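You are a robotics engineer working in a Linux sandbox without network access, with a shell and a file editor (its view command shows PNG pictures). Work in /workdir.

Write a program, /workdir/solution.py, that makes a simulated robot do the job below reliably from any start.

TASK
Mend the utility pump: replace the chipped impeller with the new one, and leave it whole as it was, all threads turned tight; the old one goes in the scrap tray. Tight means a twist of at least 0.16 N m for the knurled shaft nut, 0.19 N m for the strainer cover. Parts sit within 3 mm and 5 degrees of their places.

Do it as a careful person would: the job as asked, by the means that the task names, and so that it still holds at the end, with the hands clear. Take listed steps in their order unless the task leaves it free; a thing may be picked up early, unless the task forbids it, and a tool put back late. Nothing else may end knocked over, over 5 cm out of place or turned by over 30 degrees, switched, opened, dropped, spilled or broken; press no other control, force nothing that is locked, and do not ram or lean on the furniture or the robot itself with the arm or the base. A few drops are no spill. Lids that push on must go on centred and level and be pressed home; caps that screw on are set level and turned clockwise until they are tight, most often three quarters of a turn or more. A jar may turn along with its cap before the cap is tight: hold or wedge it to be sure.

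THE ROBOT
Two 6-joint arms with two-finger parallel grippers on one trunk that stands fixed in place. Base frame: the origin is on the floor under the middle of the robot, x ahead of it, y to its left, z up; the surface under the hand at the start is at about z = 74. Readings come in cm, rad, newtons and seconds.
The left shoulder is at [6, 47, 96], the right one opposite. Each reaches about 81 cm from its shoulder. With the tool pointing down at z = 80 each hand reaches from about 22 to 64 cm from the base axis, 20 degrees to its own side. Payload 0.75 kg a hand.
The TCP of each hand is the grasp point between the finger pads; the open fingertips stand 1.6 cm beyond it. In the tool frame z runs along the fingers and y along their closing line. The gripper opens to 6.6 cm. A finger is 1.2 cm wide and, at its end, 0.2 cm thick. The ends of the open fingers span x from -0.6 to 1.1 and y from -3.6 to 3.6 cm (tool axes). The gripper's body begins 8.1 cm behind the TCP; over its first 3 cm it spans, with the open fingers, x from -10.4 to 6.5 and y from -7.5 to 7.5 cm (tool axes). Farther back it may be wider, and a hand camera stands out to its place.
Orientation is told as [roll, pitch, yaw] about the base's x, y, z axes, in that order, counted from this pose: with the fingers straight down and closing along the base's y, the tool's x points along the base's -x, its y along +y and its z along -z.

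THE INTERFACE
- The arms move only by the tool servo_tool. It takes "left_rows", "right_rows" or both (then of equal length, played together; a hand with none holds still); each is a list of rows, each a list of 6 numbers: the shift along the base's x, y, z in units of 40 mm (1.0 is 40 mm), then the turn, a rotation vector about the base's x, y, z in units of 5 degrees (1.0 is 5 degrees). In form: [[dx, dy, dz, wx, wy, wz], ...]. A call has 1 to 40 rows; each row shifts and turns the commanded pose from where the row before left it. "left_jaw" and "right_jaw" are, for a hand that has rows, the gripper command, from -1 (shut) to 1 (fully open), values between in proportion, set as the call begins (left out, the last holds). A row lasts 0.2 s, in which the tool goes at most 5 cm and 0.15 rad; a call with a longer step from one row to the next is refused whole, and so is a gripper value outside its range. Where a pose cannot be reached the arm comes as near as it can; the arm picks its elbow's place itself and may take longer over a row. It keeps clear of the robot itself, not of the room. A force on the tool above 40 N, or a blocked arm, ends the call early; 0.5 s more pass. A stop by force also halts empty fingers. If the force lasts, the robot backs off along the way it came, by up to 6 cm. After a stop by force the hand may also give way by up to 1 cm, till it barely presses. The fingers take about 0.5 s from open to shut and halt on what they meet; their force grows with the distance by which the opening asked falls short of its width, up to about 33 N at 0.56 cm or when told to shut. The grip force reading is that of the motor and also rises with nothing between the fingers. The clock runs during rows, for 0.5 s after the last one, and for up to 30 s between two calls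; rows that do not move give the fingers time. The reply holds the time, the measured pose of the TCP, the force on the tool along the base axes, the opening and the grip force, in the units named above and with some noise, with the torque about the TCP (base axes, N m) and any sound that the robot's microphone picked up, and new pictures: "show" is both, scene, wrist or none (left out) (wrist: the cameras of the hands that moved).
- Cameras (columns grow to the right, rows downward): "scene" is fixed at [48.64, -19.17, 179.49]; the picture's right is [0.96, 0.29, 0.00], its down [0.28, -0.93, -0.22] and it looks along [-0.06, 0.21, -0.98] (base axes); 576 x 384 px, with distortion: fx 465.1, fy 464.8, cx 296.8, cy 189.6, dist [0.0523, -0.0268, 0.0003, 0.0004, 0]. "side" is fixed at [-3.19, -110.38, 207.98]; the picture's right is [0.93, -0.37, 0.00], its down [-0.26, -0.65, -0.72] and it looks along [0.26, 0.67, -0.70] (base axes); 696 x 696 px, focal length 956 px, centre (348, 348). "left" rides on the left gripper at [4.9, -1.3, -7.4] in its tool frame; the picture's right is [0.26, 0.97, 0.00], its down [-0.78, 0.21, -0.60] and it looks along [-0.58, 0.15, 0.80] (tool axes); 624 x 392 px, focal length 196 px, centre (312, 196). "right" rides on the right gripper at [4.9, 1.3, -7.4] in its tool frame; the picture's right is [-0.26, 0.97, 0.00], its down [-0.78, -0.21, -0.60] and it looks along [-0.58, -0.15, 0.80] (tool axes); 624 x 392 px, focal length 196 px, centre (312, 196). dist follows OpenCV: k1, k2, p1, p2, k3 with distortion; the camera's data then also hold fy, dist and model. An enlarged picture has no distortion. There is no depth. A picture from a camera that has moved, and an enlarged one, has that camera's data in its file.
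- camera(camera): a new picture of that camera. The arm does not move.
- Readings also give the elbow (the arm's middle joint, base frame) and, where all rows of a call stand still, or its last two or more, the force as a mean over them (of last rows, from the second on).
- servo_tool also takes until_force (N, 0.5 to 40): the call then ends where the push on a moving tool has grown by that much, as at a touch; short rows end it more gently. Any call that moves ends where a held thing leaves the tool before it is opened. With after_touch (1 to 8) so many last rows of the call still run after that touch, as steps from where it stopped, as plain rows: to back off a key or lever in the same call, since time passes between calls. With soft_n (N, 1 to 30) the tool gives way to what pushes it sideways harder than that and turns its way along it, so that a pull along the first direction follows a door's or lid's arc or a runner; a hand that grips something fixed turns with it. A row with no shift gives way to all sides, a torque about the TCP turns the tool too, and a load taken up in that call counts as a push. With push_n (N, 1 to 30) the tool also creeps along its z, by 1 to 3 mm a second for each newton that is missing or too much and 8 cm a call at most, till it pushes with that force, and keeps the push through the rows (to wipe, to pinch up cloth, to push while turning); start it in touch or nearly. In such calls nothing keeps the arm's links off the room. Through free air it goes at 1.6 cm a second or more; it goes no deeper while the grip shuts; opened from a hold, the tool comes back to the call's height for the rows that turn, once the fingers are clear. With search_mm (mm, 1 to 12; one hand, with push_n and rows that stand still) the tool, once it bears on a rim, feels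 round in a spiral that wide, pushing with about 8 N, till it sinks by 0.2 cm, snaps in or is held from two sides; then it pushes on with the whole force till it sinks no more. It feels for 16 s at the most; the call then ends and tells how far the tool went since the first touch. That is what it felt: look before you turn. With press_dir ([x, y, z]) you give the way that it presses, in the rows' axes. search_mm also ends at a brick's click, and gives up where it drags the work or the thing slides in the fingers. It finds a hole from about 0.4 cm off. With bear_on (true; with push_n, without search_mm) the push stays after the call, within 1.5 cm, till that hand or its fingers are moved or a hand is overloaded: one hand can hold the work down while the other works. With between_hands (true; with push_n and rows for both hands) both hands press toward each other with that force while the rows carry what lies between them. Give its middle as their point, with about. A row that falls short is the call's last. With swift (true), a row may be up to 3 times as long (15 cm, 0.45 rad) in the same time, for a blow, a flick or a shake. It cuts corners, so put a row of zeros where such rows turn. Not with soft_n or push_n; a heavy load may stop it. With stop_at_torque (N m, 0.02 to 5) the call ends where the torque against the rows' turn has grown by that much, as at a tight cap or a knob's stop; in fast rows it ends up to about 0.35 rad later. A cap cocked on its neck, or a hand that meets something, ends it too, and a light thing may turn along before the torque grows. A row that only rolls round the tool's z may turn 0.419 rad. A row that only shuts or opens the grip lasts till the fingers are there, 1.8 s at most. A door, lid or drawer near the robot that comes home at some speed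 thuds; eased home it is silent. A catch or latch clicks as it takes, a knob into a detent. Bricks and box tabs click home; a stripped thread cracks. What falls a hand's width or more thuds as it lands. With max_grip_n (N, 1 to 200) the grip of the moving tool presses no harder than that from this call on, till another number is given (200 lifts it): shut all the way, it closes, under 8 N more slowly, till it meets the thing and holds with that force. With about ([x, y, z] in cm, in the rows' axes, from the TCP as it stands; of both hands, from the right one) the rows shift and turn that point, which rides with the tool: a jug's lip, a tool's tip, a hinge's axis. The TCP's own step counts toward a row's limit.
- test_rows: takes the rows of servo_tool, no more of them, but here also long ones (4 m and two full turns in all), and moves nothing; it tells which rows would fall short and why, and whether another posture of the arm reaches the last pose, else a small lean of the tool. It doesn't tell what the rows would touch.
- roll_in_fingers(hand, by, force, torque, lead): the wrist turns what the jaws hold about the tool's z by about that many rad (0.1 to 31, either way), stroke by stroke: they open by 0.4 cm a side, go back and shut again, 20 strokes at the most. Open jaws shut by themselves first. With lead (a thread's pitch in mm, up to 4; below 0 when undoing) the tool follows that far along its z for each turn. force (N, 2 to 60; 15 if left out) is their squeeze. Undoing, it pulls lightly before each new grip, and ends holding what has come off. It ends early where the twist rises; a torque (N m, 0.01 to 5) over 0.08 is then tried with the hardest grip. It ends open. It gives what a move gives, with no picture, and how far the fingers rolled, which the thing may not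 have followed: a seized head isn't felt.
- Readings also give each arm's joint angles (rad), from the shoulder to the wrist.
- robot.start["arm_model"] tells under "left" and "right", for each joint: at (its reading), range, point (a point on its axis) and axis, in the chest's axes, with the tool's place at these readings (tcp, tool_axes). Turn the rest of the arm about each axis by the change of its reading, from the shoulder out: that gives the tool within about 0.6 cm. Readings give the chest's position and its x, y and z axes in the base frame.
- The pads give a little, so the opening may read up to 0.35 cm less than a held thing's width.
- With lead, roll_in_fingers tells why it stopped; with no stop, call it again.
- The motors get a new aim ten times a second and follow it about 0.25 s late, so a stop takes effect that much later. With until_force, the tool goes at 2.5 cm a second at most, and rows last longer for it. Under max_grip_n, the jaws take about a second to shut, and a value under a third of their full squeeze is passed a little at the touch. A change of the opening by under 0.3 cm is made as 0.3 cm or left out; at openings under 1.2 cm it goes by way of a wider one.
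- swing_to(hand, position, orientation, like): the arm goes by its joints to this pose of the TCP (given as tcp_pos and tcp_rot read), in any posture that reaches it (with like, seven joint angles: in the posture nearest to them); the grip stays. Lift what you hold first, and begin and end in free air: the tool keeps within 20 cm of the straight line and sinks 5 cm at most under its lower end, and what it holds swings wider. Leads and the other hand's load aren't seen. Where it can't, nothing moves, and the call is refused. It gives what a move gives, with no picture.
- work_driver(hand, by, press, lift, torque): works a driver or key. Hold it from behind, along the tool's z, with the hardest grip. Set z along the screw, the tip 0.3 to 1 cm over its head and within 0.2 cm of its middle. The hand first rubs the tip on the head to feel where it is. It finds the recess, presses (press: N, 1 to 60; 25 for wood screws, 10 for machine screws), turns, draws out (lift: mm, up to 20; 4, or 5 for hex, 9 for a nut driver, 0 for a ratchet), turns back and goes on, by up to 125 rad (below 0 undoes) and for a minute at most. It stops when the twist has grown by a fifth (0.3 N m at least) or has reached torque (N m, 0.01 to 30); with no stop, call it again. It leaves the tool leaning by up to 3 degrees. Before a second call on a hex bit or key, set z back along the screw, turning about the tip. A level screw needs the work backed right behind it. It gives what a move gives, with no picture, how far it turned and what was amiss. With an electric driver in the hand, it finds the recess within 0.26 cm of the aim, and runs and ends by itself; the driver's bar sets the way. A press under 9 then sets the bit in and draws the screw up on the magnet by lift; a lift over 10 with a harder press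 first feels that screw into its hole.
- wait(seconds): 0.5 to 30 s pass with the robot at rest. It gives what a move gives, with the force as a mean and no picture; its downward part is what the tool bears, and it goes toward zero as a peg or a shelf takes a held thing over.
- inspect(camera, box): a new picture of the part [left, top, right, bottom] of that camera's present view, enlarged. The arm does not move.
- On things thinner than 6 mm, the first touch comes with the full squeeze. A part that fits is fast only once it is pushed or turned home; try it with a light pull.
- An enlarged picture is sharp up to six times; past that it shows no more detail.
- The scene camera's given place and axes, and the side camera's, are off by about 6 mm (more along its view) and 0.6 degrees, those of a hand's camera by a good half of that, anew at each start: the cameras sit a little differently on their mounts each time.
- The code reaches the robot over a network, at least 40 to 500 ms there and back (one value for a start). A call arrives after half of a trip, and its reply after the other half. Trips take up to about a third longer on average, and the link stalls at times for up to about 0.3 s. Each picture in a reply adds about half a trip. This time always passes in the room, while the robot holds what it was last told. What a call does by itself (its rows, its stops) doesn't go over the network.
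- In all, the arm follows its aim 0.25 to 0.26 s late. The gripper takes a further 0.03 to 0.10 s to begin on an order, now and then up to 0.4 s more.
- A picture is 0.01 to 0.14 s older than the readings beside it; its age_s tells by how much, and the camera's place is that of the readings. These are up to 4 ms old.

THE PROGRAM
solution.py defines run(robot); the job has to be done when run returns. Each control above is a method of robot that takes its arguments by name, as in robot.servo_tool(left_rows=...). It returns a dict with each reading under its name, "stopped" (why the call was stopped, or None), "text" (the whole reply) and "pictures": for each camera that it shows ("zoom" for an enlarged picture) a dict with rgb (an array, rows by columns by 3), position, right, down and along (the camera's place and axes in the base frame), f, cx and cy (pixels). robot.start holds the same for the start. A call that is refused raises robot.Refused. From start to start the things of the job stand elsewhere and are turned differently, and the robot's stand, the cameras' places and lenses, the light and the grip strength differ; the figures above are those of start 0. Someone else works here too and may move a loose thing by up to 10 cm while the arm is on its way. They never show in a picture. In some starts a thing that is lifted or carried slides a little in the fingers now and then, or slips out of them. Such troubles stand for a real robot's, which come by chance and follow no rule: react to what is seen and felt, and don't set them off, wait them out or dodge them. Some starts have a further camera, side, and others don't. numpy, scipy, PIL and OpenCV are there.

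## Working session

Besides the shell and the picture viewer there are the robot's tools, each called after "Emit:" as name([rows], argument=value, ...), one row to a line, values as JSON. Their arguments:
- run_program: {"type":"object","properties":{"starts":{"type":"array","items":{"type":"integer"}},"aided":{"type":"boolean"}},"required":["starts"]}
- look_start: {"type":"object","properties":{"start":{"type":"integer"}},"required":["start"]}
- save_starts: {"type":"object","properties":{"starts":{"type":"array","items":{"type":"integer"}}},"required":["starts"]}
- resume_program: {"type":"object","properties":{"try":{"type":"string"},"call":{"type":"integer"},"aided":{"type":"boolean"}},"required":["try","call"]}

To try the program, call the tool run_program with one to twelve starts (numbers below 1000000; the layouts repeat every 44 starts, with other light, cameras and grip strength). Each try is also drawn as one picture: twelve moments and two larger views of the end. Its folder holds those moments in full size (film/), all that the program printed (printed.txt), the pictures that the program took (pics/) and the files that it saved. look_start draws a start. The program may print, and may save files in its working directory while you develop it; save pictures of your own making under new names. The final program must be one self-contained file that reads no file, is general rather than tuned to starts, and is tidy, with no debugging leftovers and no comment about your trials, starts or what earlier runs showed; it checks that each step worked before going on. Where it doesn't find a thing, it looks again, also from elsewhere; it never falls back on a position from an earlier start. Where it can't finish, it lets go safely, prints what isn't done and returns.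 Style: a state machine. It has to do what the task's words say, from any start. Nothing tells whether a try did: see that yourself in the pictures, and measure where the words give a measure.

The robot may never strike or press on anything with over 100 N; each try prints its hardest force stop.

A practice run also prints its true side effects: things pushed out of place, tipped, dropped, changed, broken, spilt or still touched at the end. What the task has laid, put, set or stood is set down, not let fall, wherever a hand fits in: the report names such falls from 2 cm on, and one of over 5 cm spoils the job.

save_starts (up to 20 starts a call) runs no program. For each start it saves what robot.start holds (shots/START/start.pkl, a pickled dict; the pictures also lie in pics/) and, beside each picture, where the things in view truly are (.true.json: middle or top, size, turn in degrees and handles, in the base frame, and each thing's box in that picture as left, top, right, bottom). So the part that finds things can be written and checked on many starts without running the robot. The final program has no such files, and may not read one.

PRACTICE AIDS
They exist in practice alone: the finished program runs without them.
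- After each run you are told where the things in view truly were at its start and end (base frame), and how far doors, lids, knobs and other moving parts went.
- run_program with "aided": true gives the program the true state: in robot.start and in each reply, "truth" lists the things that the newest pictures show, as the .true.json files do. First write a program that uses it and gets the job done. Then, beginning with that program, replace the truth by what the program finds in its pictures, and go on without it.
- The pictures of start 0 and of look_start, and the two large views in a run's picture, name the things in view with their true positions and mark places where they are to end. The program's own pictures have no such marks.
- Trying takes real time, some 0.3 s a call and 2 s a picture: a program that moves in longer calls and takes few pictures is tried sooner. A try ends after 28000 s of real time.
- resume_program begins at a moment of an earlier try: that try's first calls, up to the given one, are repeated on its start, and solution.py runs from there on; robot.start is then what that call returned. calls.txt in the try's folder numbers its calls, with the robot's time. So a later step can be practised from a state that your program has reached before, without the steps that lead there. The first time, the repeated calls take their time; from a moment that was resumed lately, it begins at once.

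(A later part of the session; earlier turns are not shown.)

```bash
cd /workdir && cat src/c_shapes.py
```

```text
# ---------------------------------------------------------------- the things, in cm

TABLE_Z = 74.0
BOARD_Z = 75.4
BOARD_HALF = np.array([11.5, 27.0])
FLANGE = np.array([2.0, 0.0, 11.8])         # the middle of the pump's flange, from the middle of the board's top
FLANGE_RADIUS = 5.49
HEX_TOP, SHAFT_TOP = 2.05, 3.3              # above the flange
TRAY_FLOOR = 0.4
FINGER_TIP = 1.6


def box_outline(eye, half, bottom, top, n, *looks):
    """The outline of a box: the lower edges of the sides that face the eye, the upper edges of the others."""
    corners = half * np.array([[1, -1], [1, 1], [-1, 1], [-1, -1]])
    groups = []
    for a, b in zip(corners, np.roll(corners, -1, 0)):
        outward = (a + b) / 2
        z = bottom if (eye[:2] - outward) @ outward > 0 else top
        groups.append(Edges(*line([*a, z], [*b, z], n), *looks))
    return groups


def board_shape(eye):
    return box_outline(eye, BOARD_HALF, TABLE_Z - BOARD_Z, 0.0, 50, "warm", 1, 0.012, True)


def tray_shape(eye):
    return box_outline(eye, np.array([6.0, 6.0]), 0.0, 2.6, 20, "red", 1, 0.08)


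def pump_shape(eye):
    """The dark flange and its four bright screws."""
    return [Edges(*arc(FLANGE_RADIUS, 0, 96), "shade", -1, 0.12),
            Edges(*all_round(4, arc(0.286, 0.24, 8, centre=(3.352, 3.352))), "shade", 1, 0.1)]


def cover_shape(eye):
    """The ring of slots, where the knob doesn't hide it, and the knob's top."""
    z, a, b, w = 4.35, 2.6, 3.79, 0.12
    points, tangents = all_round(24, line([a + 0.2, -w, z], [b - 0.1, -w, z], 2), line([b, -w, z], [b, w, z], 1),
                                 line([b - 0.1, w, z], [a + 0.2, w, z], 2), line([a, w, z], [a, -w, z], 1))
    past_knob = points + (eye - points) * (6.2 - z) / (eye[2] - z)
    seen = np.hypot(*past_knob[:, :2].T) > 2.1
    return [Edges(points[seen], tangents[seen], "shade", -1, 0.06), Edges(*arc(2.05, 6.2, 36))]


def nut_shape(eye):
    """The top face, the mouth of the bore and the near side of the foot."""
    return [Edges(*arc(1.085, 1.2, 48)), Edges(*arc(0.513, 1.2, 24)), Edges(*arc(0.432, 1.11, 24)),
            Edges(*arc(1.09, 0, 20, np.arctan2(eye[1], eye[0]), 0.8))]


def impeller_shape(eye):
    """The tops of the six vanes, one by one, then the rim, the hub and its hexagonal bore."""
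    turns = [spin((12 + 60 * k) * DEG) for k in range(6)]
    vanes = [Edges(*joined([line(Q @ [1.1, y, 1.15], Q @ [2.65, y, 1.15], 7) for y in (-0.784, -0.568)])) for Q in turns]
    return vanes + [Edges(*arc(2.7, 0.15, 60)), Edges(*arc(1.1, 1.3, 30)),
                    Edges(*all_round(6, line([0.28, 0.617, 1.3], [-0.28, 0.617, 1.3], 5)))]


def finger_shape(opening):
    """The outline of both fingertips in the tool's frame, as the hand's camera sees it."""
    def shape(eye):
        groups = []
        for s in (-1, 1):
            near, far = (np.array([x, 0.04 + s * opening / 2, FINGER_TIP]) for x in (0.82, -0.18))
            outer = near + [0, s * 0.15, 0]
            path = [outer + 1.2 * np.array([0.195, s * 0.46, -1]), outer, near, far, far + [-0.33, s * 0.085, -1]][::s]
            sides = [line(a, b, 16) for a, b in zip(path, path[1:]) if size(a - b) > 0.5]
            groups.append(Edges(*joined(sides), "light", -1, 8))
        return groups
    return shape


def finger_hulls(opening):
    """The corners of a hull round each finger, in the tool's frame."""
    sections = [(FINGER_TIP + 0.05, -0.22, 0.87, 0.02, 0.2), (-4.0, -2.0, 2.1, 0.4, 3.2), (-7.0, -2.8, 2.1, 0.4, 3.8)]
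    return [[(x, s * (opening / 2 + y), z) for z, x0, x1, y0, y1 in sections for x in (x0, x1) for y in (y0, y1)]
            for s in (-1, 1)]


@dataclass(eq=False)
class Thread:
    lead: float         # cm a turn
    mouth: float        # height of the part's foot above the flange where the thread begins
    rim: float          # the same where it rests on top instead of entering
    play: float         # how far off the axis it may be and still enter
    twist: float        # N m to be felt at the end


@dataclass(eq=False)
class Thing:
    """A loose thing. Its frame lies in the middle of its foot."""
    name: str
    shape: object
    radius: float
    height: float
    period: float       # its looks repeat after this turn; 0 for a round thing
    channel: str        # where it stands out, and at which height
    face: float
    width: float = 0    # the opening that holds it, and the one to come down with
    gape: float = 0
    pinch: float = 0    # the height at which the pads take it, and how far from the tool's axis
    ahead: float = 0
    seat: float = 0     # height of its foot above the flange when it is home
    thread: Thread = None

    def hull(self, pose, margin=0.0):
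        return pose(np.concatenate([arc(self.radius + margin, z, 12)[0] for z in (0, min(self.height, self.face + 0.6))]))


COVER = Thing("strainer cover", cover_shape, 4.2, 6.2, 15 * DEG, "shade", 4.35, 4.12, 5.8, 5.3, 0.05, 0.0,
              Thread(0.4, 0.6, 1.0, 0.35, 0.28))
NUT = Thing("shaft nut", nut_shape, 1.13, 1.2, 0, "yellow", 0.8, 2.12, 3.6, 0.85, 0.1, 2.3,
            Thread(0.125, 3.1, SHAFT_TOP, 0.2, 0.21))
OLD = Thing("chipped impeller", impeller_shape, 2.85, 1.3, 60 * DEG, "red", 0.6, 5.48, 6.6, 0.85, 0.3, 1.0)
NEW = Thing("new impeller", impeller_shape, 2.85, 1.3, 60 * DEG, "yellow", 0.6, 5.48, 6.6, 0.85, 0.3, 1.0)
TRAY = Thing("scrap tray", tray_shape, 6.5, 2.6, 90 * DEG, "red", 1.5)


# ---------------------------------------------------------------- finding things in pictures

def offsets(radius, step):
    """The places of a filter's cells, as complex numbers in cm."""
    s = step * np.arange(-int(radius / step), int(radius / step) + 1)
    return s[:, None] + 1j * s[None, :]


def filtered(values, kernel):
    return cv2.filter2D(values.astype(np.float32), -1, (kernel / np.abs(kernel).sum()).astype(np.float32))


def blob_map(values, shown, radius, step):
    """By how much a disc at each place is higher than nearly all of what lies round it."""
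    d = offsets(1.9 * radius + 0.6, step)
    around = [filtered(values * shown, np.abs(d - (1.4 * radius + 0.4) * np.exp(1j * a)) < 0.4 * radius)
              for a in np.arange(8) * np.pi / 4]
    return filtered(values * shown, np.abs(d) < 0.85 * radius) - np.maximum(np.sort(around, axis=0)[-2], 0)


def slot_map(values, shown, step):
    """How well the stripes round each place run like the cover's slots."""
    gx, gy = np.gradient(values, step)
    stripes = shown * (gx + 1j * gy) ** 2 / (gx * gx + gy * gy + 0.2)
    d = offsets(3.8, step)
    spokes = -np.exp(2j * np.angle(d)) * (np.abs(np.abs(d) - 3.2) < 0.6)
    return (filtered(stripes.real, spokes.real) + filtered(stripes.imag, spokes.imag)) * 2 / np.pi


def likely_places(view, thing, centre, half, keep=3):
    """Where on the level of centre, and within half cm of it, the thing's foot may stand; the likeliest first."""
    step = 0.15 if thing is COVER else max(0.2, thing.radius / 8)
    values, shown, grid = view.top_down(thing.channel, centre + UP * thing.face, half + thing.radius, step)
    score = slot_map(values, shown, step) if thing is COVER else blob_map(values, shown, thing.radius, step)
    score[np.abs(grid - centre)[..., :2].max(-1) > half] = 0
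    places = []
    while len(places) < keep and score.max() > 0.04:
        peak = grid[np.unravel_index(score.argmax(), score.shape)]
        score[np.linalg.norm(grid - peak, axis=-1) < 1.5 * thing.radius] = 0
        places.append(peak - UP * thing.face)
    return places


def fit_thing(view, thing, guess, doubt, depth=0.5, tilt=2 * DEG, turned=True):
    """The thing's fit, if the picture shows it within about doubt cm of the guess; turned if its yaw is unknown."""
    middle = guess([0, 0, thing.face])
    scale = view.scale(middle)
    step = max(doubt / 7, 0.7 / scale)
    yaws = np.arange(-0.5, 0.5, 1 / 15) * thing.period if turned and thing.period else [0.0]
    starts = best_poses(view, thing.shape, guess, lattice(doubt, step, *view.pose.R.T[:2]),
                        [guess.R[:, 2] * yaw for yaw in yaws], max(1.5, 0.7 * step * scale), middle, keep=3)
    fits = [fit_edges(view, thing.shape, start, [doubt, doubt, depth, tilt, tilt, 0.3], [7, 5, 3, 2, 2], start, middle,
                      grain=max(1.0, round(scale / 40, 1))) for start in starts]
    return max(fits, key=lambda fit: fit.count)


def has_colour(view, thing, pose):
    """Tells the two impellers apart."""
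    if thing not in (OLD, NEW):
        return True
    u = view.pixels(pose(arc(1.9, 0.4, 40)[0]))
    red, yellow = (np.median(view.sample(name, u)) for name in ("red", "yellow"))
    return (red < 0.33 * yellow) == (thing is NEW)


def fit_pump(view, guess, doubt):
    scale = view.scale(guess.p)
    step = max(doubt / 8, 0.7 / scale)
    start, = best_poses(view, pump_shape, guess, lattice(doubt, step, *view.pose.R.T[:2]), [np.zeros(3)], max(1.5, step * scale))
    return fit_edges(view, pump_shape, start, [doubt, doubt, 0.4, 0.3 * DEG, 0.3 * DEG, 3 * DEG], [7, 5, 3, 2, 2], guess)


def find_board(view):
    """The board's fit in a picture of the whole bench."""
    values, _, grid = view.top_down("warm", np.array([42.0, 0.0, BOARD_Z]), 70, 1.0)
    maps = {}
    for yaw in np.arange(-45, 46, 5) * DEG:
        d = offsets(36, 1.0) * np.exp(-1j * yaw)
        out = np.maximum(np.abs(d.real) - BOARD_HALF[0], np.abs(d.imag) - BOARD_HALF[1])
        inner, outer = np.abs(out + 2) < 2, np.abs(out - 2) < 2
        maps[yaw] = filtered(values, inner / inner.sum() - outer / outer.sum())[40:-40, 30:-30]
    yaw = max(maps, key=lambda yaw: maps[yaw].max())
    guess = Pose(grid[40:-40, 30:-30][np.unravel_index(maps[yaw].argmax(), maps[yaw].shape)], spin(yaw))
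    return fit_edges(view, board_shape, guess, [3, 3, 0.01, 1e-4, 1e-4, 0.1], [10, 6, 4, 3, 3], noise=1.0)


def fit_board(view, board, pivot, lost):
    """Where the board seems to be in a hand's view; lost means that the hand's error isn't known yet."""
    sigma = [1.5] * 3 + [4 * DEG] * 3 if lost else [0.6] * 3 + [1.2 * DEG] * 3
    guesses = [board]
    if lost:
        turns = lattice(10 * DEG, 2 * DEG, *np.eye(3))
        guesses = best_poses(view, board_shape, board, [np.zeros(3)], turns, 5, view.pose.p, keep=4)
    fits = [fit_edges(view, board_shape, guess, sigma, [12, 8, 5, 3, 2, 2], board, pivot, 0.35) for guess in guesses]
    return max(fits, key=lambda fit: fit.count)


def nominal_mount(side):
    s = 1 if side == "left" else -1
    axes = [[s * 0.257, 0.9665, 0], [-0.775, s * 0.2055, -0.5975], [-0.577, s * 0.153, 0.802]]
    return Pose([4.86, -s * 1.28, -7.4], turn(rotvec(np.array(axes).T)))


def find_mount(picture, side, opening):
    """The pose of a hand's camera in the tool's frame, from where it sees the fingertips; None if it doesn't."""
    mount = nominal_mount(side)
    view, shape = View(picture, mount), finger_shape(opening)
    k = view.f[0] / 200
    guess, = best_poses(view, shape, Pose(), lattice(1.08, 0.12, *mount.R.T), [np.zeros(3)], 1.5 * k)
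    fit = fit_edges(view, shape, guess, [0.5] * 3 + [1e-4] * 3, [3 * k, 1.5 * k, k, 2], Pose(), noise=0.7)
    return fit.pose.inv() @ mount if np.all(fit.agree > 0.6 * fit.seen) else None
```

```bash
cd /workdir && cat src/e_hand.py
```

```text
# ---------------------------------------------------------------- cameras and hands

PAD_DEPTH = 1.0         # how far beyond the TCP the pads take a part
STROKE = 5.48           # the wrist's turn between two grips


class Setback(Exception):
    """A step didn't work."""


class Dropped(Setback):
    def __init__(self, part, place):
        super().__init__(f"the {part.name} has left the fingers")
        self.part, self.place = part, place


def tool_pose(p, yaw, lean=(0, 0, 0)):
    """The pose of a tool that points down, is turned by yaw and then leant by a rotation vector."""
    return Pose(p, turn(np.array(lean, float)) @ spin(yaw) @ DOWN)


def pad_point(part):
    return np.array([part.ahead, 0.04, PAD_DEPTH])


def grasp_pose(part, foot, yaw, lean=0.0):
    """The tool's pose round a part that stands at foot; it leans back about the fingers' closing line."""
    R = spin(yaw) @ turn([0, -lean, 0]) @ DOWN
    return Pose(foot + UP * (part.pinch + 0.4 * np.sin(lean)) - R @ pad_point(part), R)


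def gripper_points(opening):
    """Points on the outside of the fingers, the body and the camera, in the tool's frame."""
    fingers = [(0.3 + x * (0.55 + 0.25 * d), opening / 2 + 0.25 + 0.46 * d, FINGER_TIP - d)
               for d in (0, 1, 2.5, 4, 6) for x in (-1, 0, 1)]
    body = [(x, y, -8.1) for x, y in ((2.3, 7.5), (-2.3, 7.5), (0, 7.5), (-3, 4), (-7, 2.9), (-10.4, 2.9), (-10.4, 0))]
    half = np.array(fingers + body + [(6.5, 0, -6.2), (6.2, 2.8, -6.2), (3.5, 3.5, -6.2)])
    return np.r_[half, half * [1, -1, 1]]


def clearance(points, posts):
    """How far points stay from upright posts, given as rows of x, y, radius and top."""
    across = np.linalg.norm(points[..., None, :2] - posts[:, :2], axis=-1) - posts[:, 2]
    return np.maximum(across, points[..., None, 2] - posts[:, 3]).min(axis=(-1, -2))


class Link:
    """The robot, with its newest readings."""

    def __init__(self, robot):
        self.robot, self.start, self.readings = robot, robot.start, dict(robot.start)

    def call(self, control, **arguments):
        reply = getattr(self.robot, control)(**arguments)
        self.readings.update(reply)
        return reply


class Camera:
    def __init__(self, link, name):
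        self.link, self.name = link, name

    def placed(self, picture):
        return View(picture)

    def zoom(self, box):
        return self.link.call("inspect", camera=self.name, box=[int(round(b)) for b in box])["pictures"]["zoom"]

    def view(self, points=None):
        """A new picture; given points, it is enlarged as far as it holds them."""
        if points is not None:
            whole = self.placed(self.link.start["pictures"][self.name])
            frame, u = np.array([whole.width, whole.height]), np.clip(whole.pixels(points), 0, [whole.width, whole.height])
            reach = frame * max((np.ptp(u, axis=0) / frame).max() / 2, 1 / 12)
            if reach[0] < 0.45 * frame[0]:
                middle = np.clip((u.min(0) + u.max(0)) / 2, reach, frame - reach)
                return self.placed(self.zoom([*(middle - reach), *(middle + reach)]))
        return self.placed(self.link.call("camera", camera=self.name)["pictures"][self.name])


class Hand(Camera):
    """One arm. Poses are true ones: the readings are corrected by what the hand's camera sees of the board."""

    def __init__(self, link, side):
        super().__init__(link, side)
        model = link.start["arm_model"][side]
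        chest = Pose(link.start["chest position"], np.array(link.start["chest axes"]).T)
        self.shoulder, elbow, wrist = chest(np.array(model["point"])[[1, 3, 5]])
        self.span = size(elbow - self.shoulder) + size(wrist - elbow)
        self.length = size(chest(model["tcp"]) - wrist)
        self.home = tool_pose(self.shoulder + [24, 0, 8], 0)
        self.mount = nominal_mount(side)
        self.offset, self.twist, self.lost = np.zeros(3), np.eye(3), True
        self.aim, self.adrift = self.read, False        # the commanded pose; a pushing call shifts it unseen
        self.load, self.grip = None, None               # the part in the fingers and its pose in the tool's frame

    def value(self, name):
        return self.link.readings[f"{self.name}_{name}"]

    @property
    def read(self):
        return Pose(self.value("tcp_pos"), Rotation.from_euler("xyz", self.value("tcp_rot")).as_matrix() @ DOWN)

    @property
    def pose(self):
        return Pose(self.read.p + self.offset, self.twist @ self.read.R)

    @property
    def opening(self):
        return self.value("gripper_width")

    def as_read(self, pose):
        return Pose(pose.p - self.offset, self.twist.T @ pose.R)

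    # ---- seeing

    def placed(self, picture):
        view = View(picture, self.pose @ self.mount)
        for hull in finger_hulls(self.opening):
            view.hide(self.pose(hull))
        return view

    def calibrate(self):
        width, height = self.link.start["pictures"][self.name]["rgb"].shape[1::-1]
        mount = find_mount(self.zoom([0.34 * width, 0.27 * height, 0.66 * width, 0.59 * height]), self.name, self.opening)
        self.mount = mount or self.mount
        return mount is not None

    def locate(self, board):
        """Corrects the hand's pose by the board's outline, if enough of it is in sight."""
        view = self.view()
        if self.load:
            view.hide(self.load.hull(self.pose @ self.grip, 0.2))
        fit = fit_board(view, board, self.pose.p, self.lost)
        if np.sum(fit.agree >= 8) < (3 if self.lost else 2) or fit.count < (60 if self.lost else 35):
            return False
        true = board @ fit.pose.inv() @ self.pose
        self.offset, self.twist, self.lost = true.p - self.read.p, true.R @ self.read.R.T, False
        return True

    def lookout(self, point, R):
        """The tool pose with these axes from which a point is seen well clear of the fingers."""
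        return self.eased(Pose(point - R @ self.mount([0, -10.3, 19.4]), R))

    # ---- reach

    def heading(self, p):
        """The yaw that the tool has at p with its last joint in the middle."""
        return float(np.arctan2(*(p - self.shoulder)[1::-1]))

    def split(self, pose):
        """A tool pose's yaw, as the last joint can reach it, and its lean."""
        lean = swing(-UP, pose.R[:, 2])
        heading = self.heading(pose.p)
        return heading + wrap(Pose(R=turn(-lean) @ pose.R @ DOWN).yaw - heading), lean

    def slack(self, pose):
        """How many cm of reach the arm has to spare at this pose."""
        read = self.as_read(pose)
        return self.span - size(read.p - self.length * read.R[:, 2] - self.shoulder)

    def eased(self, pose, point=(0, 0, 0)):
        """The pose, leant about a point of the tool toward the shoulder as far as the arm needs to reach it."""
        axis = np.cross(UP, unit((self.shoulder - pose.p) * [1, 1, 0]))
        for _ in range(8):
            short = 0.8 - self.slack(pose)
            if short > 0.02:
                pose = pose.moved(rotation=axis * min(short / self.length, 0.1), pivot=pose(point))
        return pose

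    def placing(self, foot, yaw):
        """The tool's pose that has the load stand level at foot, turned by yaw."""
        return self.eased(Pose(foot, spin(yaw)) @ self.grip.inv(), self.grip.p)

    def load_yaw(self, yaw):
        """The yaw of the level load when the tool has this one."""
        R = self.grip.R.T
        return yaw - Pose(R=turn(-swing(-UP, R[:, 2])) @ R @ DOWN).yaw

    def outline(self):
        points = gripper_points(self.opening)
        return np.r_[points, self.load.hull(self.grip)] if self.load else points

    # ---- moving

    def follow(self, aims, rest=0, opening=None, **options):
        """Runs through commanded poses, one a row; gives why the robot stopped early, if it did."""
        path = [self.aim, *aims]
        path += path[-1:] * rest
        rows = [[*((b.p - a.p) / 4), *(rotvec(b.R @ a.R.T) / (5 * DEG))] for a, b in zip(path, path[1:])]
        if opening is not None:
            options[f"{self.name}_jaw"] = float(np.clip(opening / 3.3 - 1, -1, 1))
        for first in range(0, len(rows), 40):
            stopped = self.link.call("servo_tool", **{f"{self.name}_rows": rows[first:first + 40]}, **options)["stopped"]
            last = min(first + 40, len(rows))
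            self.aim, self.adrift = path[last], self.adrift or "push_n" in options
            if stopped:
                row = re.search(r"row (\d+)", stopped)
                k = min(first + int(row[1]), last) if row else last
                self.aim = self.read if "measured" in stopped else self.reached(path[k - 1], path[k])
                return stopped
        return None

    def reached(self, a, b):
        """The pose on a row's line that lies nearest to the measured one."""
        row = np.r_[b.p - a.p, 20 * rotvec(b.R @ a.R.T)]
        got = np.r_[self.read.p - a.p, 20 * rotvec(self.read.R @ a.R.T)]
        row *= got @ row / max(row @ row, 1e-9)
        return a.moved(row[:3], row[3:] / 20)

    def way(self, a, b, step):
        """Poses from a to b, at most step cm apart, that keep the last joint within its range."""
        (yaw0, lean0), (yaw1, lean1) = self.split(a), self.split(b)
        n = int(max(size(b.p - a.p) / step, (abs(yaw1 - yaw0) + size(lean1 - lean0)) / 0.13)) + 1
        return [tool_pose(a.p + s * (b.p - a.p), yaw0 + s * (yaw1 - yaw0), lean0 + s * (lean1 - lean0))
                for s in np.arange(1, n + 1) / n]

    def go(self, target, step=3.0, **options):
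        if self.adrift:
            self.aim, self.adrift = Pose(self.read.p, self.aim.R), False
        return self.follow(self.way(self.aim, self.as_read(target), step), 1, **options)

    def nudge(self, shift=(0, 0, 0), rotation=(0, 0, 0), step=0.4):
        return self.follow(self.way(self.aim, self.aim.moved(shift, rotation), step), 1)

    def level(self, target, angle=0.9 * DEG):
        """Leads the soft wrist into the target's orientation."""
        for _ in range(5):
            rotation = rotvec(target.R @ self.pose.R.T)
            if size(rotation) > angle:
                self.nudge(rotation=0.8 * rotation)

    def settle(self, target, point, across=0.1, along=0.18):
        """Leads a point of the tool to its target by adding what the soft arm falls short to the command."""
        lag, moved = self.aim.p - self.read.p, 1.0
        for _ in range(16):
            shift, strain = target(point) - self.pose(point), self.aim.p - self.read.p - lag
            if size(shift[:2]) < across and abs(shift[2]) < along:
                return True
            if size(strain[:2]) > 1.2 or abs(strain[2]) > 2.2:
                break
            dz = 0.0
            if abs(shift[2]) > 0.7 * along and (size(shift[:2]) < 0.3 or shift[2] < -2.2 or shift[2] > 0):
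                dz = np.clip(0.7 * shift[2] + 0.12 * np.sign(shift[2]) * (moved < 0.02), -1.2, 1.2)
            z = self.pose.p[2]
            self.nudge([*(0.8 * shift[:2]), dz])
            moved = abs(self.pose.p[2] - z) if dz else 1.0
        shift = target(point) - self.pose(point)
        return size(shift[:2]) < 2 * across and abs(shift[2]) < 2 * along

    def lower(self, foot, across, first=0.0):
        """Steps the load down onto foot until it rests; first is how much higher it may meet something."""
        idle, waited = 0.0, 0
        for _ in range(45):
            shift, z = foot - self.pose(self.grip.p), self.pose.p[2]
            height = -shift[2]
            aligned = size(shift[:2]) < across + 0.3 * max(height - first - 0.6, 0) or height < first - 0.2 or waited > 5
            dz = -np.clip(0.5 * (height - first), 0.35, 1.2) if aligned or idle else 0.0
            touching = idle and height < first + 0.3
            self.nudge([*(0.8 * shift[:2] * (not touching)), dz])
            self.check_load()
            idle, waited = (idle - dz if z - self.pose.p[2] < 0.05 else 0.0), (0 if dz else waited + 1)
            if idle > (1.0 if height < first + 0.45 else 2.0) or height < -1.0:
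                break
        self.nudge(UP * 0.4 * idle)
        return self.pose(self.grip.p)[2] - foot[2]

    def roll(self, angle, rise=0.0, step=0.25, rest=1, **options):
        """Turns the last joint, counter-clockwise from above, and rises by so many cm meanwhile."""
        n, axis = int(abs(angle) / step) + 1, -self.aim.R[:, 2]
        aims = [self.aim.moved(UP * rise * s, axis * angle * s) for s in np.arange(1, n + 1) / n]
        try:
            return self.follow(aims, rest, **options)
        except self.link.robot.Refused:
            if step < 0.15:
                raise
            return self.roll(angle, rise, 0.14, rest, **options)

    def roll_to(self, yaw, **options):
        return self.roll(yaw - self.split(self.pose)[0], **options)

    def wiggle(self, force):
        """Turns the load to and fro while pulling it up with this force, or pressing it down with a negative one."""
        pivot = self.aim(self.grip.p)
        aims = [self.aim.moved(rotation=UP * 4.5 * DEG * np.sin(k * np.pi / 4), pivot=pivot) for k in range(1, 17)]
        self.follow(aims, 1, push_n=abs(force), press_dir=[0, 0, np.sign(force)])
        self.check_load()

    def comes_away(self):
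        """Whether the load follows a light pull."""
        z = self.pose.p[2]
        self.follow([], 10, push_n=3, press_dir=[0, 0, 1])
        self.check_load()
        return self.pose.p[2] - z > 0.4

    def twist_step(self):
        """Turns a little clockwise and gives the torque against it."""
        self.roll(-2.5 * DEG, rest=2)
        return self.value("moment")[2]

    # ---- holding

    def grab(self, part, pose):
        """Shuts the fingers on a part that stands at pose, and tells whether they have it."""
        grip = self.pose.inv() @ pose
        self.follow([], 3, opening=0)
        if abs(self.opening - part.width) > 0.2:
            self.follow([], 3, opening=part.gape)
            return False
        self.load, self.grip = part, grip.moved([0, pad_point(part)[1] - grip([0, 0, part.pinch])[1], 0])
        return True

    def let_go(self, gape, rise=2.0):
        self.load = None
        self.follow([self.aim] * 3 + self.way(self.aim, self.aim.raised(rise), 1.0), 1, opening=gape)

    def check_load(self):
        if self.load and self.opening < self.load.width - 0.7:
            part, self.load = self.load, None
            raise Dropped(part, self.pose(self.grip.p))
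```

```bash
cd /workdir && cat src/f_bench.py
```

```text
# ---------------------------------------------------------------- the bench: what is where, and moving things about

LEANS = np.array([0, 10, 20, 30]) * DEG


class Bench:
    def __init__(self, robot):
        self.link = Link(robot)
        self.hands = [Hand(self.link, side) for side in ("left", "right")]
        self.cameras = [Camera(self.link, name) for name in ("scene", "side") if name in robot.start["pictures"]]
        self.worker = self.scrapper = None          # the hands that reach the pump and the tray
        self.board = self.pump = None
        self.mounted = {OLD, NUT, COVER}
        self.places = {}                            # where each loose thing was last seen
        self.uneven = []                            # spots of the board where nothing can be set down
        self.vanes = {}                             # how whole each pair of an impeller's vanes looks

    def holder(self, part):
        return next((hand for hand in self.hands if hand.load is part), None)

    def taker(self, part):
        return self.scrapper if part is OLD else self.worker

    def height(self, pose):
        return pose.p[2] - self.pump.p[2]

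    # ---- room to move

    def posts(self, but=None):
        """The pump and the loose things as upright posts."""
        x, y, z = self.pump.p
        posts = [(x, y, 8.3, BOARD_Z + 2.2), (x, y, 5.7, z + 0.4), (*self.pump([7, 0, 0])[:2], 2.2, z),
                 (x, y, COVER.radius, z + COVER.height) if COVER in self.mounted else (x, y, 3.6, z + SHAFT_TOP + 0.3)]
        return np.array(posts + [(*pose.p[:2], thing.radius, pose.p[2] + thing.height)
                                 for thing, pose in self.places.items()
                                 if thing is not but and thing not in self.mounted and not self.holder(thing)])

    def surroundings(self, part, foot):
        """The posts that count for a grasp at foot; beyond the board's far edge something tall may stand."""
        fence = [(*self.board([BOARD_HALF[0] + 500 + gap, 0, 0])[:2], 500, top) for gap, top in ((2, 80), (4.5, 86), (6.5, 102))]
        return np.r_[self.posts(part)[4 if foot[2] > self.pump.p[2] - 1 else 0:], fence]

    def merit(self, hand, tool, part, posts):
        """The least of the room round the open gripper and the reach to spare, in cm, up to 2."""
        return min(clearance(tool(gripper_points(part.gape)), posts), hand.slack(tool) - 0.5, 2.0)

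    def cleared(self, hand, poses, floor):
        """By how much these poses have to be raised to keep the hand clear of things and above a floor."""
        points = np.array([pose(hand.outline()) for pose in poses])
        rise = max(floor - points[..., 2].min(), 0.0)
        while clearance(points + UP * rise, self.posts()) < 2.0:
            rise += 0.5
        return rise

    def travel(self, hand, target, **options):
        """Goes up as far as needed, across and down."""
        here, stops = hand.pose, []
        if size((target.p - here.p)[:2]) > 1.5 or size(rotvec(target.R @ here.R.T)) > 10 * DEG:
            top = max(here.p[2], target.p[2])
            ends = [pose.raised(top - pose.p[2]) for pose in (here, target)]
            rise = self.cleared(hand, ends[:1] + hand.way(*ends, 3.0), BOARD_Z + COVER.height + 1.5)
            stops = [hand.eased(end.raised(rise)) for end, pose in zip(ends, (here, target))
                     if end.p[2] + rise - pose.p[2] > 0.5]
        for stop in stops + [target]:
            stopped = hand.go(stop, **options)
            hand.check_load()
            if stopped:
                raise Setback(f"the {hand.name} hand was stopped on its way")
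            if stop is not target and stop.p[2] - hand.pose.p[2] > 0.8:
                hand.nudge(UP * (stop.p[2] - hand.pose.p[2]), step=1.0)

    def send_home(self, *hands):
        for hand in hands:
            if size(hand.pose.p - hand.home.p) > 5:
                self.travel(hand, hand.home)

    def bring(self, hand, target, **options):
        """Takes one hand to work, with the other out of its way."""
        self.send_home(*(other for other in self.hands if other is not hand))
        self.travel(hand, target, **options)

    def look_from(self, hand, point, R):
        pose = hand.lookout(point, R)
        self.bring(hand, hand.eased(pose.raised(self.cleared(hand, [pose], BOARD_Z + 6))))

    # ---- looking

    def support(self, view, thing, foot):
        """Where along the line of sight the thing stands: on the board or beside it."""
        face = foot + UP * thing.face
        on_board = np.all(np.abs(self.board.inv()(view.on_plane(face, BOARD_Z + thing.face))[:2]) < BOARD_HALF)
        return view.on_plane(face, (BOARD_Z if on_board and thing is not TRAY else TABLE_Z) + thing.face) - UP * thing.face

    def search(self, camera, thing, centre, half):
        """Looks for a thing on the level of centre and notes where it is; gives whether it was there."""
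        view = camera.view(centre + lattice(half + thing.radius, half + thing.radius, *np.eye(3)[:2]))
        for foot in likely_places(view, thing, centre, half, 4):
            guess = Pose(foot if foot[2] > BOARD_Z + 5 else self.support(view, thing, foot))
            if self.examine(camera, thing, guess, 0.3 + 0.15 * thing.radius, 1.0):
                return True
        return False

    def examine(self, camera, thing, guess, doubt, depth):
        """Looks closely at a thing and notes where it is; gives whether it was there."""
        view = camera.view(thing.hull(guess, doubt + 0.4))
        load = getattr(camera, "load", None)
        if load:
            view.hide(load.hull(camera.pose @ camera.grip, 0.2))
        fit = fit_thing(view, thing, guess, doubt, depth)
        if fit.share < 0.52 or fit.count < 25 or not has_colour(view, thing, fit.pose):
            return False
        self.note(thing, fit)
        return True

    def note(self, thing, fit):
        self.places[thing] = fit.pose
        if thing.shape is impeller_shape:
            self.vanes[thing] = (fit.agree[:6] / np.maximum(fit.seen[:6], 1)).reshape(2, 3).min(0)

    def overlook(self, thing, centre):
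        """Looks for a thing with the fixed cameras, ever wider, and then with the hands' from along the board."""
        self.send_home(*self.hands)
        for camera in self.cameras:
            if any(self.search(camera, thing, centre, half) for half in (15, 30, 60)):
                return
        for y in (0, -20, 20, -40, 40):
            point = np.array([*self.board([0, y, 0])[:2], centre[2]])
            hand = min(self.hands, key=lambda hand: size(point - hand.shoulder))
            self.look_from(hand, point + UP * 8, spin(hand.heading(point)) @ DOWN)
            if self.search(hand, thing, point, 25):
                return
        raise Setback(f"the {thing.name} is nowhere to be seen")

    def find(self, part):
        """Brings a hand over a loose part and sees where it now is."""
        for again in (False, True):
            if again:
                self.overlook(part, np.array([*self.places[part].p[:2], BOARD_Z]))
            _, hand, tool = self.own_grasp(part) if self.own_grasp(part)[0] > 0.6 else self.any_grasp(part)
            place = self.places[part].p
            self.look_from(hand, place, tool.R)
            hand.locate(self.board)
            levels = [(np.array([*place[:2], BOARD_Z]), 14)]
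            if size((place - self.pump.p)[:2]) < 10:
                levels.append((self.pump([0, 0, 1.2]), 6))
            if any(self.search(hand, part, centre, half) for centre, half in levels):
                return
        raise Setback(f"the {part.name} can't be seen from close by")

    def see_load(self, hand, view):
        """Measures how the load sits in the fingers; it may have slid or pivoted there."""
        part, guess = hand.load, hand.pose @ hand.grip
        fits = []
        for angle in np.array([0, 12, -12, 25, -25]) * DEG:
            start = guess.moved(rotation=hand.pose.R[:, 1] * angle, pivot=hand.pose(pad_point(part)))
            fits.append(fit_thing(view, part, start, 0.6, 0.6, 6 * DEG))
            if fits[-1].share > 0.62:
                break
        fit = max(fits, key=lambda fit: fit.share)
        if fit.share < 0.4:
            raise Setback(f"the {part.name} can't be made out in the fingers")
        hand.grip = hand.pose.inv() @ fit.pose
        return fit.pose

    def feel(self, hand):
        hand.check_load()
        self.see_load(hand, hand.view(hand.load.hull(hand.pose @ hand.grip, 1.2)))

    def sight(self, part):
        """Measures the pump, and a part on it or in the hand above it, in one picture; gives the part's pose."""
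        hand = self.worker
        guess = hand.pose @ hand.grip if hand.load else self.places[part]
        view = hand.view(np.r_[self.pump(arc(FLANGE_RADIUS + 0.6, 0, 12)[0]), part.hull(guess, 0.8)])
        if hand.load:
            pose = self.see_load(hand, view)
        else:
            fit = fit_thing(view, part, Pose(guess.p, spin(guess.yaw)), 0.7)
            if fit.share < 0.42:
                raise Setback(f"the {part.name} isn't to be seen on the pump")
            self.note(part, fit)
            pose = fit.pose
        view.hide(part.hull(pose, 0.1))
        fit = fit_pump(view, self.pump, 0.7)
        if fit.count < 20 or fit.share < 0.4:
            raise Setback("the pump's flange can't be made out")
        self.pump = Pose(fit.pose.p, spin(fit.pose.yaw))
        return pose

    # ---- choosing grasps and spots

    def grasp_yaws(self, hand, part, pose):
        """The tool's yaws to choose from, each with its drawback. An impeller is taken by two vane tips."""
        heading = hand.heading(pose.p)
        if part.shape is not impeller_shape:
            return [(heading + turned, 0.2 * abs(turned)) for turned in np.arange(-150, 151, 30) * DEG]
        whole = self.vanes.get(part, np.ones(3))
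        turns = [(wrap(pose.yaw + (60 * k - 91) * DEG - heading), whole.max() - whole[k % 3]) for k in range(6)]
        return [(heading + turned, 0.2 * abs(turned) + flaw) for turned, flaw in turns if abs(turned) < 2.7]

    def best_grasp(self, part, pose, hands, leans):
        """The merit, hand and tool pose of the best way to take a part that stands at pose."""
        posts, options = self.surroundings(part, pose.p), []
        for hand, lean in itertools.product(hands, leans):
            for yaw, drawback in self.grasp_yaws(hand, part, pose):
                tool = grasp_pose(part, pose.p, yaw, lean)
                merit = self.merit(hand, tool, part, posts)
                options.append((merit - drawback - lean - (merit < 0.6), merit, hand, tool))
        return max(options, key=lambda option: option[0])[1:]

    def tray_lean(self):
        """How far the tool has to lean to reach into the tray; some lean also keeps its body back from what stands there."""
        hand, foot = self.scrapper, self.places[TRAY].p
        leans = np.arange(15, 41, 5) * DEG
        return next((lean for lean in leans if hand.slack(grasp_pose(OLD, foot, hand.heading(foot), lean)) > 2), leans[-1])

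    def own_grasp(self, part, pose=None):
        """The best grasp with which the part can go straight to where it belongs."""
        leans = [0.0] if part.thread else LEANS if part is NEW else [self.tray_lean()]
        return self.best_grasp(part, pose or self.places[part], [self.taker(part)], leans)

    def any_grasp(self, part):
        return self.best_grasp(part, self.places[part], self.hands, LEANS)

    def free_spot(self, hand):
        """The foot and yaw at which to set the load down, so that it can be taken from there to where it belongs."""
        part, options = hand.load, []
        posts = self.surroundings(part, self.board.p)
        taken = np.r_[posts, [(*spot[:2], 3.8, 100) for spot in self.uneven]]
        end = np.sign(self.board.inv()(self.worker.shoulder)[1])
        for spot in lattice(24, 2, *np.eye(3)[:2]):
            foot = self.board(spot)
            room = clearance(foot[None], taken) - part.radius
            if np.any(np.abs(spot[:2]) > BOARD_HALF - max(part.radius + 0.6, 3.4)) or room < 1.5:
                continue
            liking = 0.1 * min(room, 6) + (0.04 * min(end * spot[1], 20) - 0.03 * abs(spot[0] + 2) if part.thread else 0)
            for turned in np.arange(-90, 91, 30) * DEG:
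                yaw = hand.load_yaw(hand.heading(foot) + turned)
                tool = hand.placing(foot, yaw)
                score = liking - 0.2 * abs(turned) - 6 * (tool @ hand.grip).tilt
                options.append((score, self.merit(hand, tool, part, posts) if hand.slack(tool) < 0.7 else
                                min(clearance(tool(gripper_points(part.gape)), posts), 2.0), foot, yaw))
        best = (-np.inf, None, None)
        for score, merit, foot, yaw in sorted(options, key=lambda option: -option[0] - option[1]):
            if score + merit <= best[0]:
                break
            merit = min(merit, self.own_grasp(part, Pose(foot, spin(yaw)))[0])
            if merit > 0.8 and score + merit > best[0]:
                best = (score + merit, foot, yaw)
        if best[1] is None:
            raise Setback(f"there is no room to set the {part.name} down")
        return best[1:]

    # ---- picking up and setting down

    def pick(self, hand, part, tool):
        """Takes a part that was just found, with about this tool pose, and lifts it a little."""
        grip = tool.inv() @ Pose(self.places[part].p, spin(self.places[part].yaw))
        period = part.period if part.shape is impeller_shape else 1e-9

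        def target():
            pose, yaw = self.places[part], (tool @ grip).yaw
            return hand.eased(Pose(pose.p, spin(yaw + wrap(pose.yaw - yaw, period))) @ grip.inv(), pad_point(part))

        self.bring(hand, target().raised(4.5), opening=part.gape)
        hand.level(target())
        for above in (1.6, 0.0):
            if not self.examine(hand, part, self.places[part], 0.8, 0.5):
                raise Setback(f"the {part.name} isn't where it was")
            hand.level(target(), 2 * DEG)
            settled = hand.settle(target().raised(above), pad_point(part), along=0.5 if above else 0.18)
        if not (settled and hand.grab(part, self.places[part])):
            hand.let_go(part.gape, 5.0)
            raise Setback(f"the fingers didn't get the {part.name}")
        hand.nudge(UP * 4, step=1.0)
        self.feel(hand)

    def set_down(self, hand, foot, yaw):
        """Lowers the load onto foot from above it, and lets go once it rests there."""
        part = hand.load
        self.travel(hand, hand.placing(foot + UP * 3.5, yaw))
        self.feel(hand)
        target = hand.placing(foot, yaw)
        hand.level(target, 1.5 * DEG)
        first = part.radius * np.sin((target @ hand.grip).tilt)
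        if hand.lower(foot, 0.5, first + 0.3) > first + 0.9:
            self.uneven.append(foot)
            hand.nudge(UP * 4, step=1.0)
            raise Setback(f"something is in the way of the {part.name}")
        self.places[part] = Pose([*hand.pose(hand.grip.p)[:2], foot[2]], spin((hand.pose @ hand.grip).yaw))
        hand.let_go(part.gape, 4.0)
```

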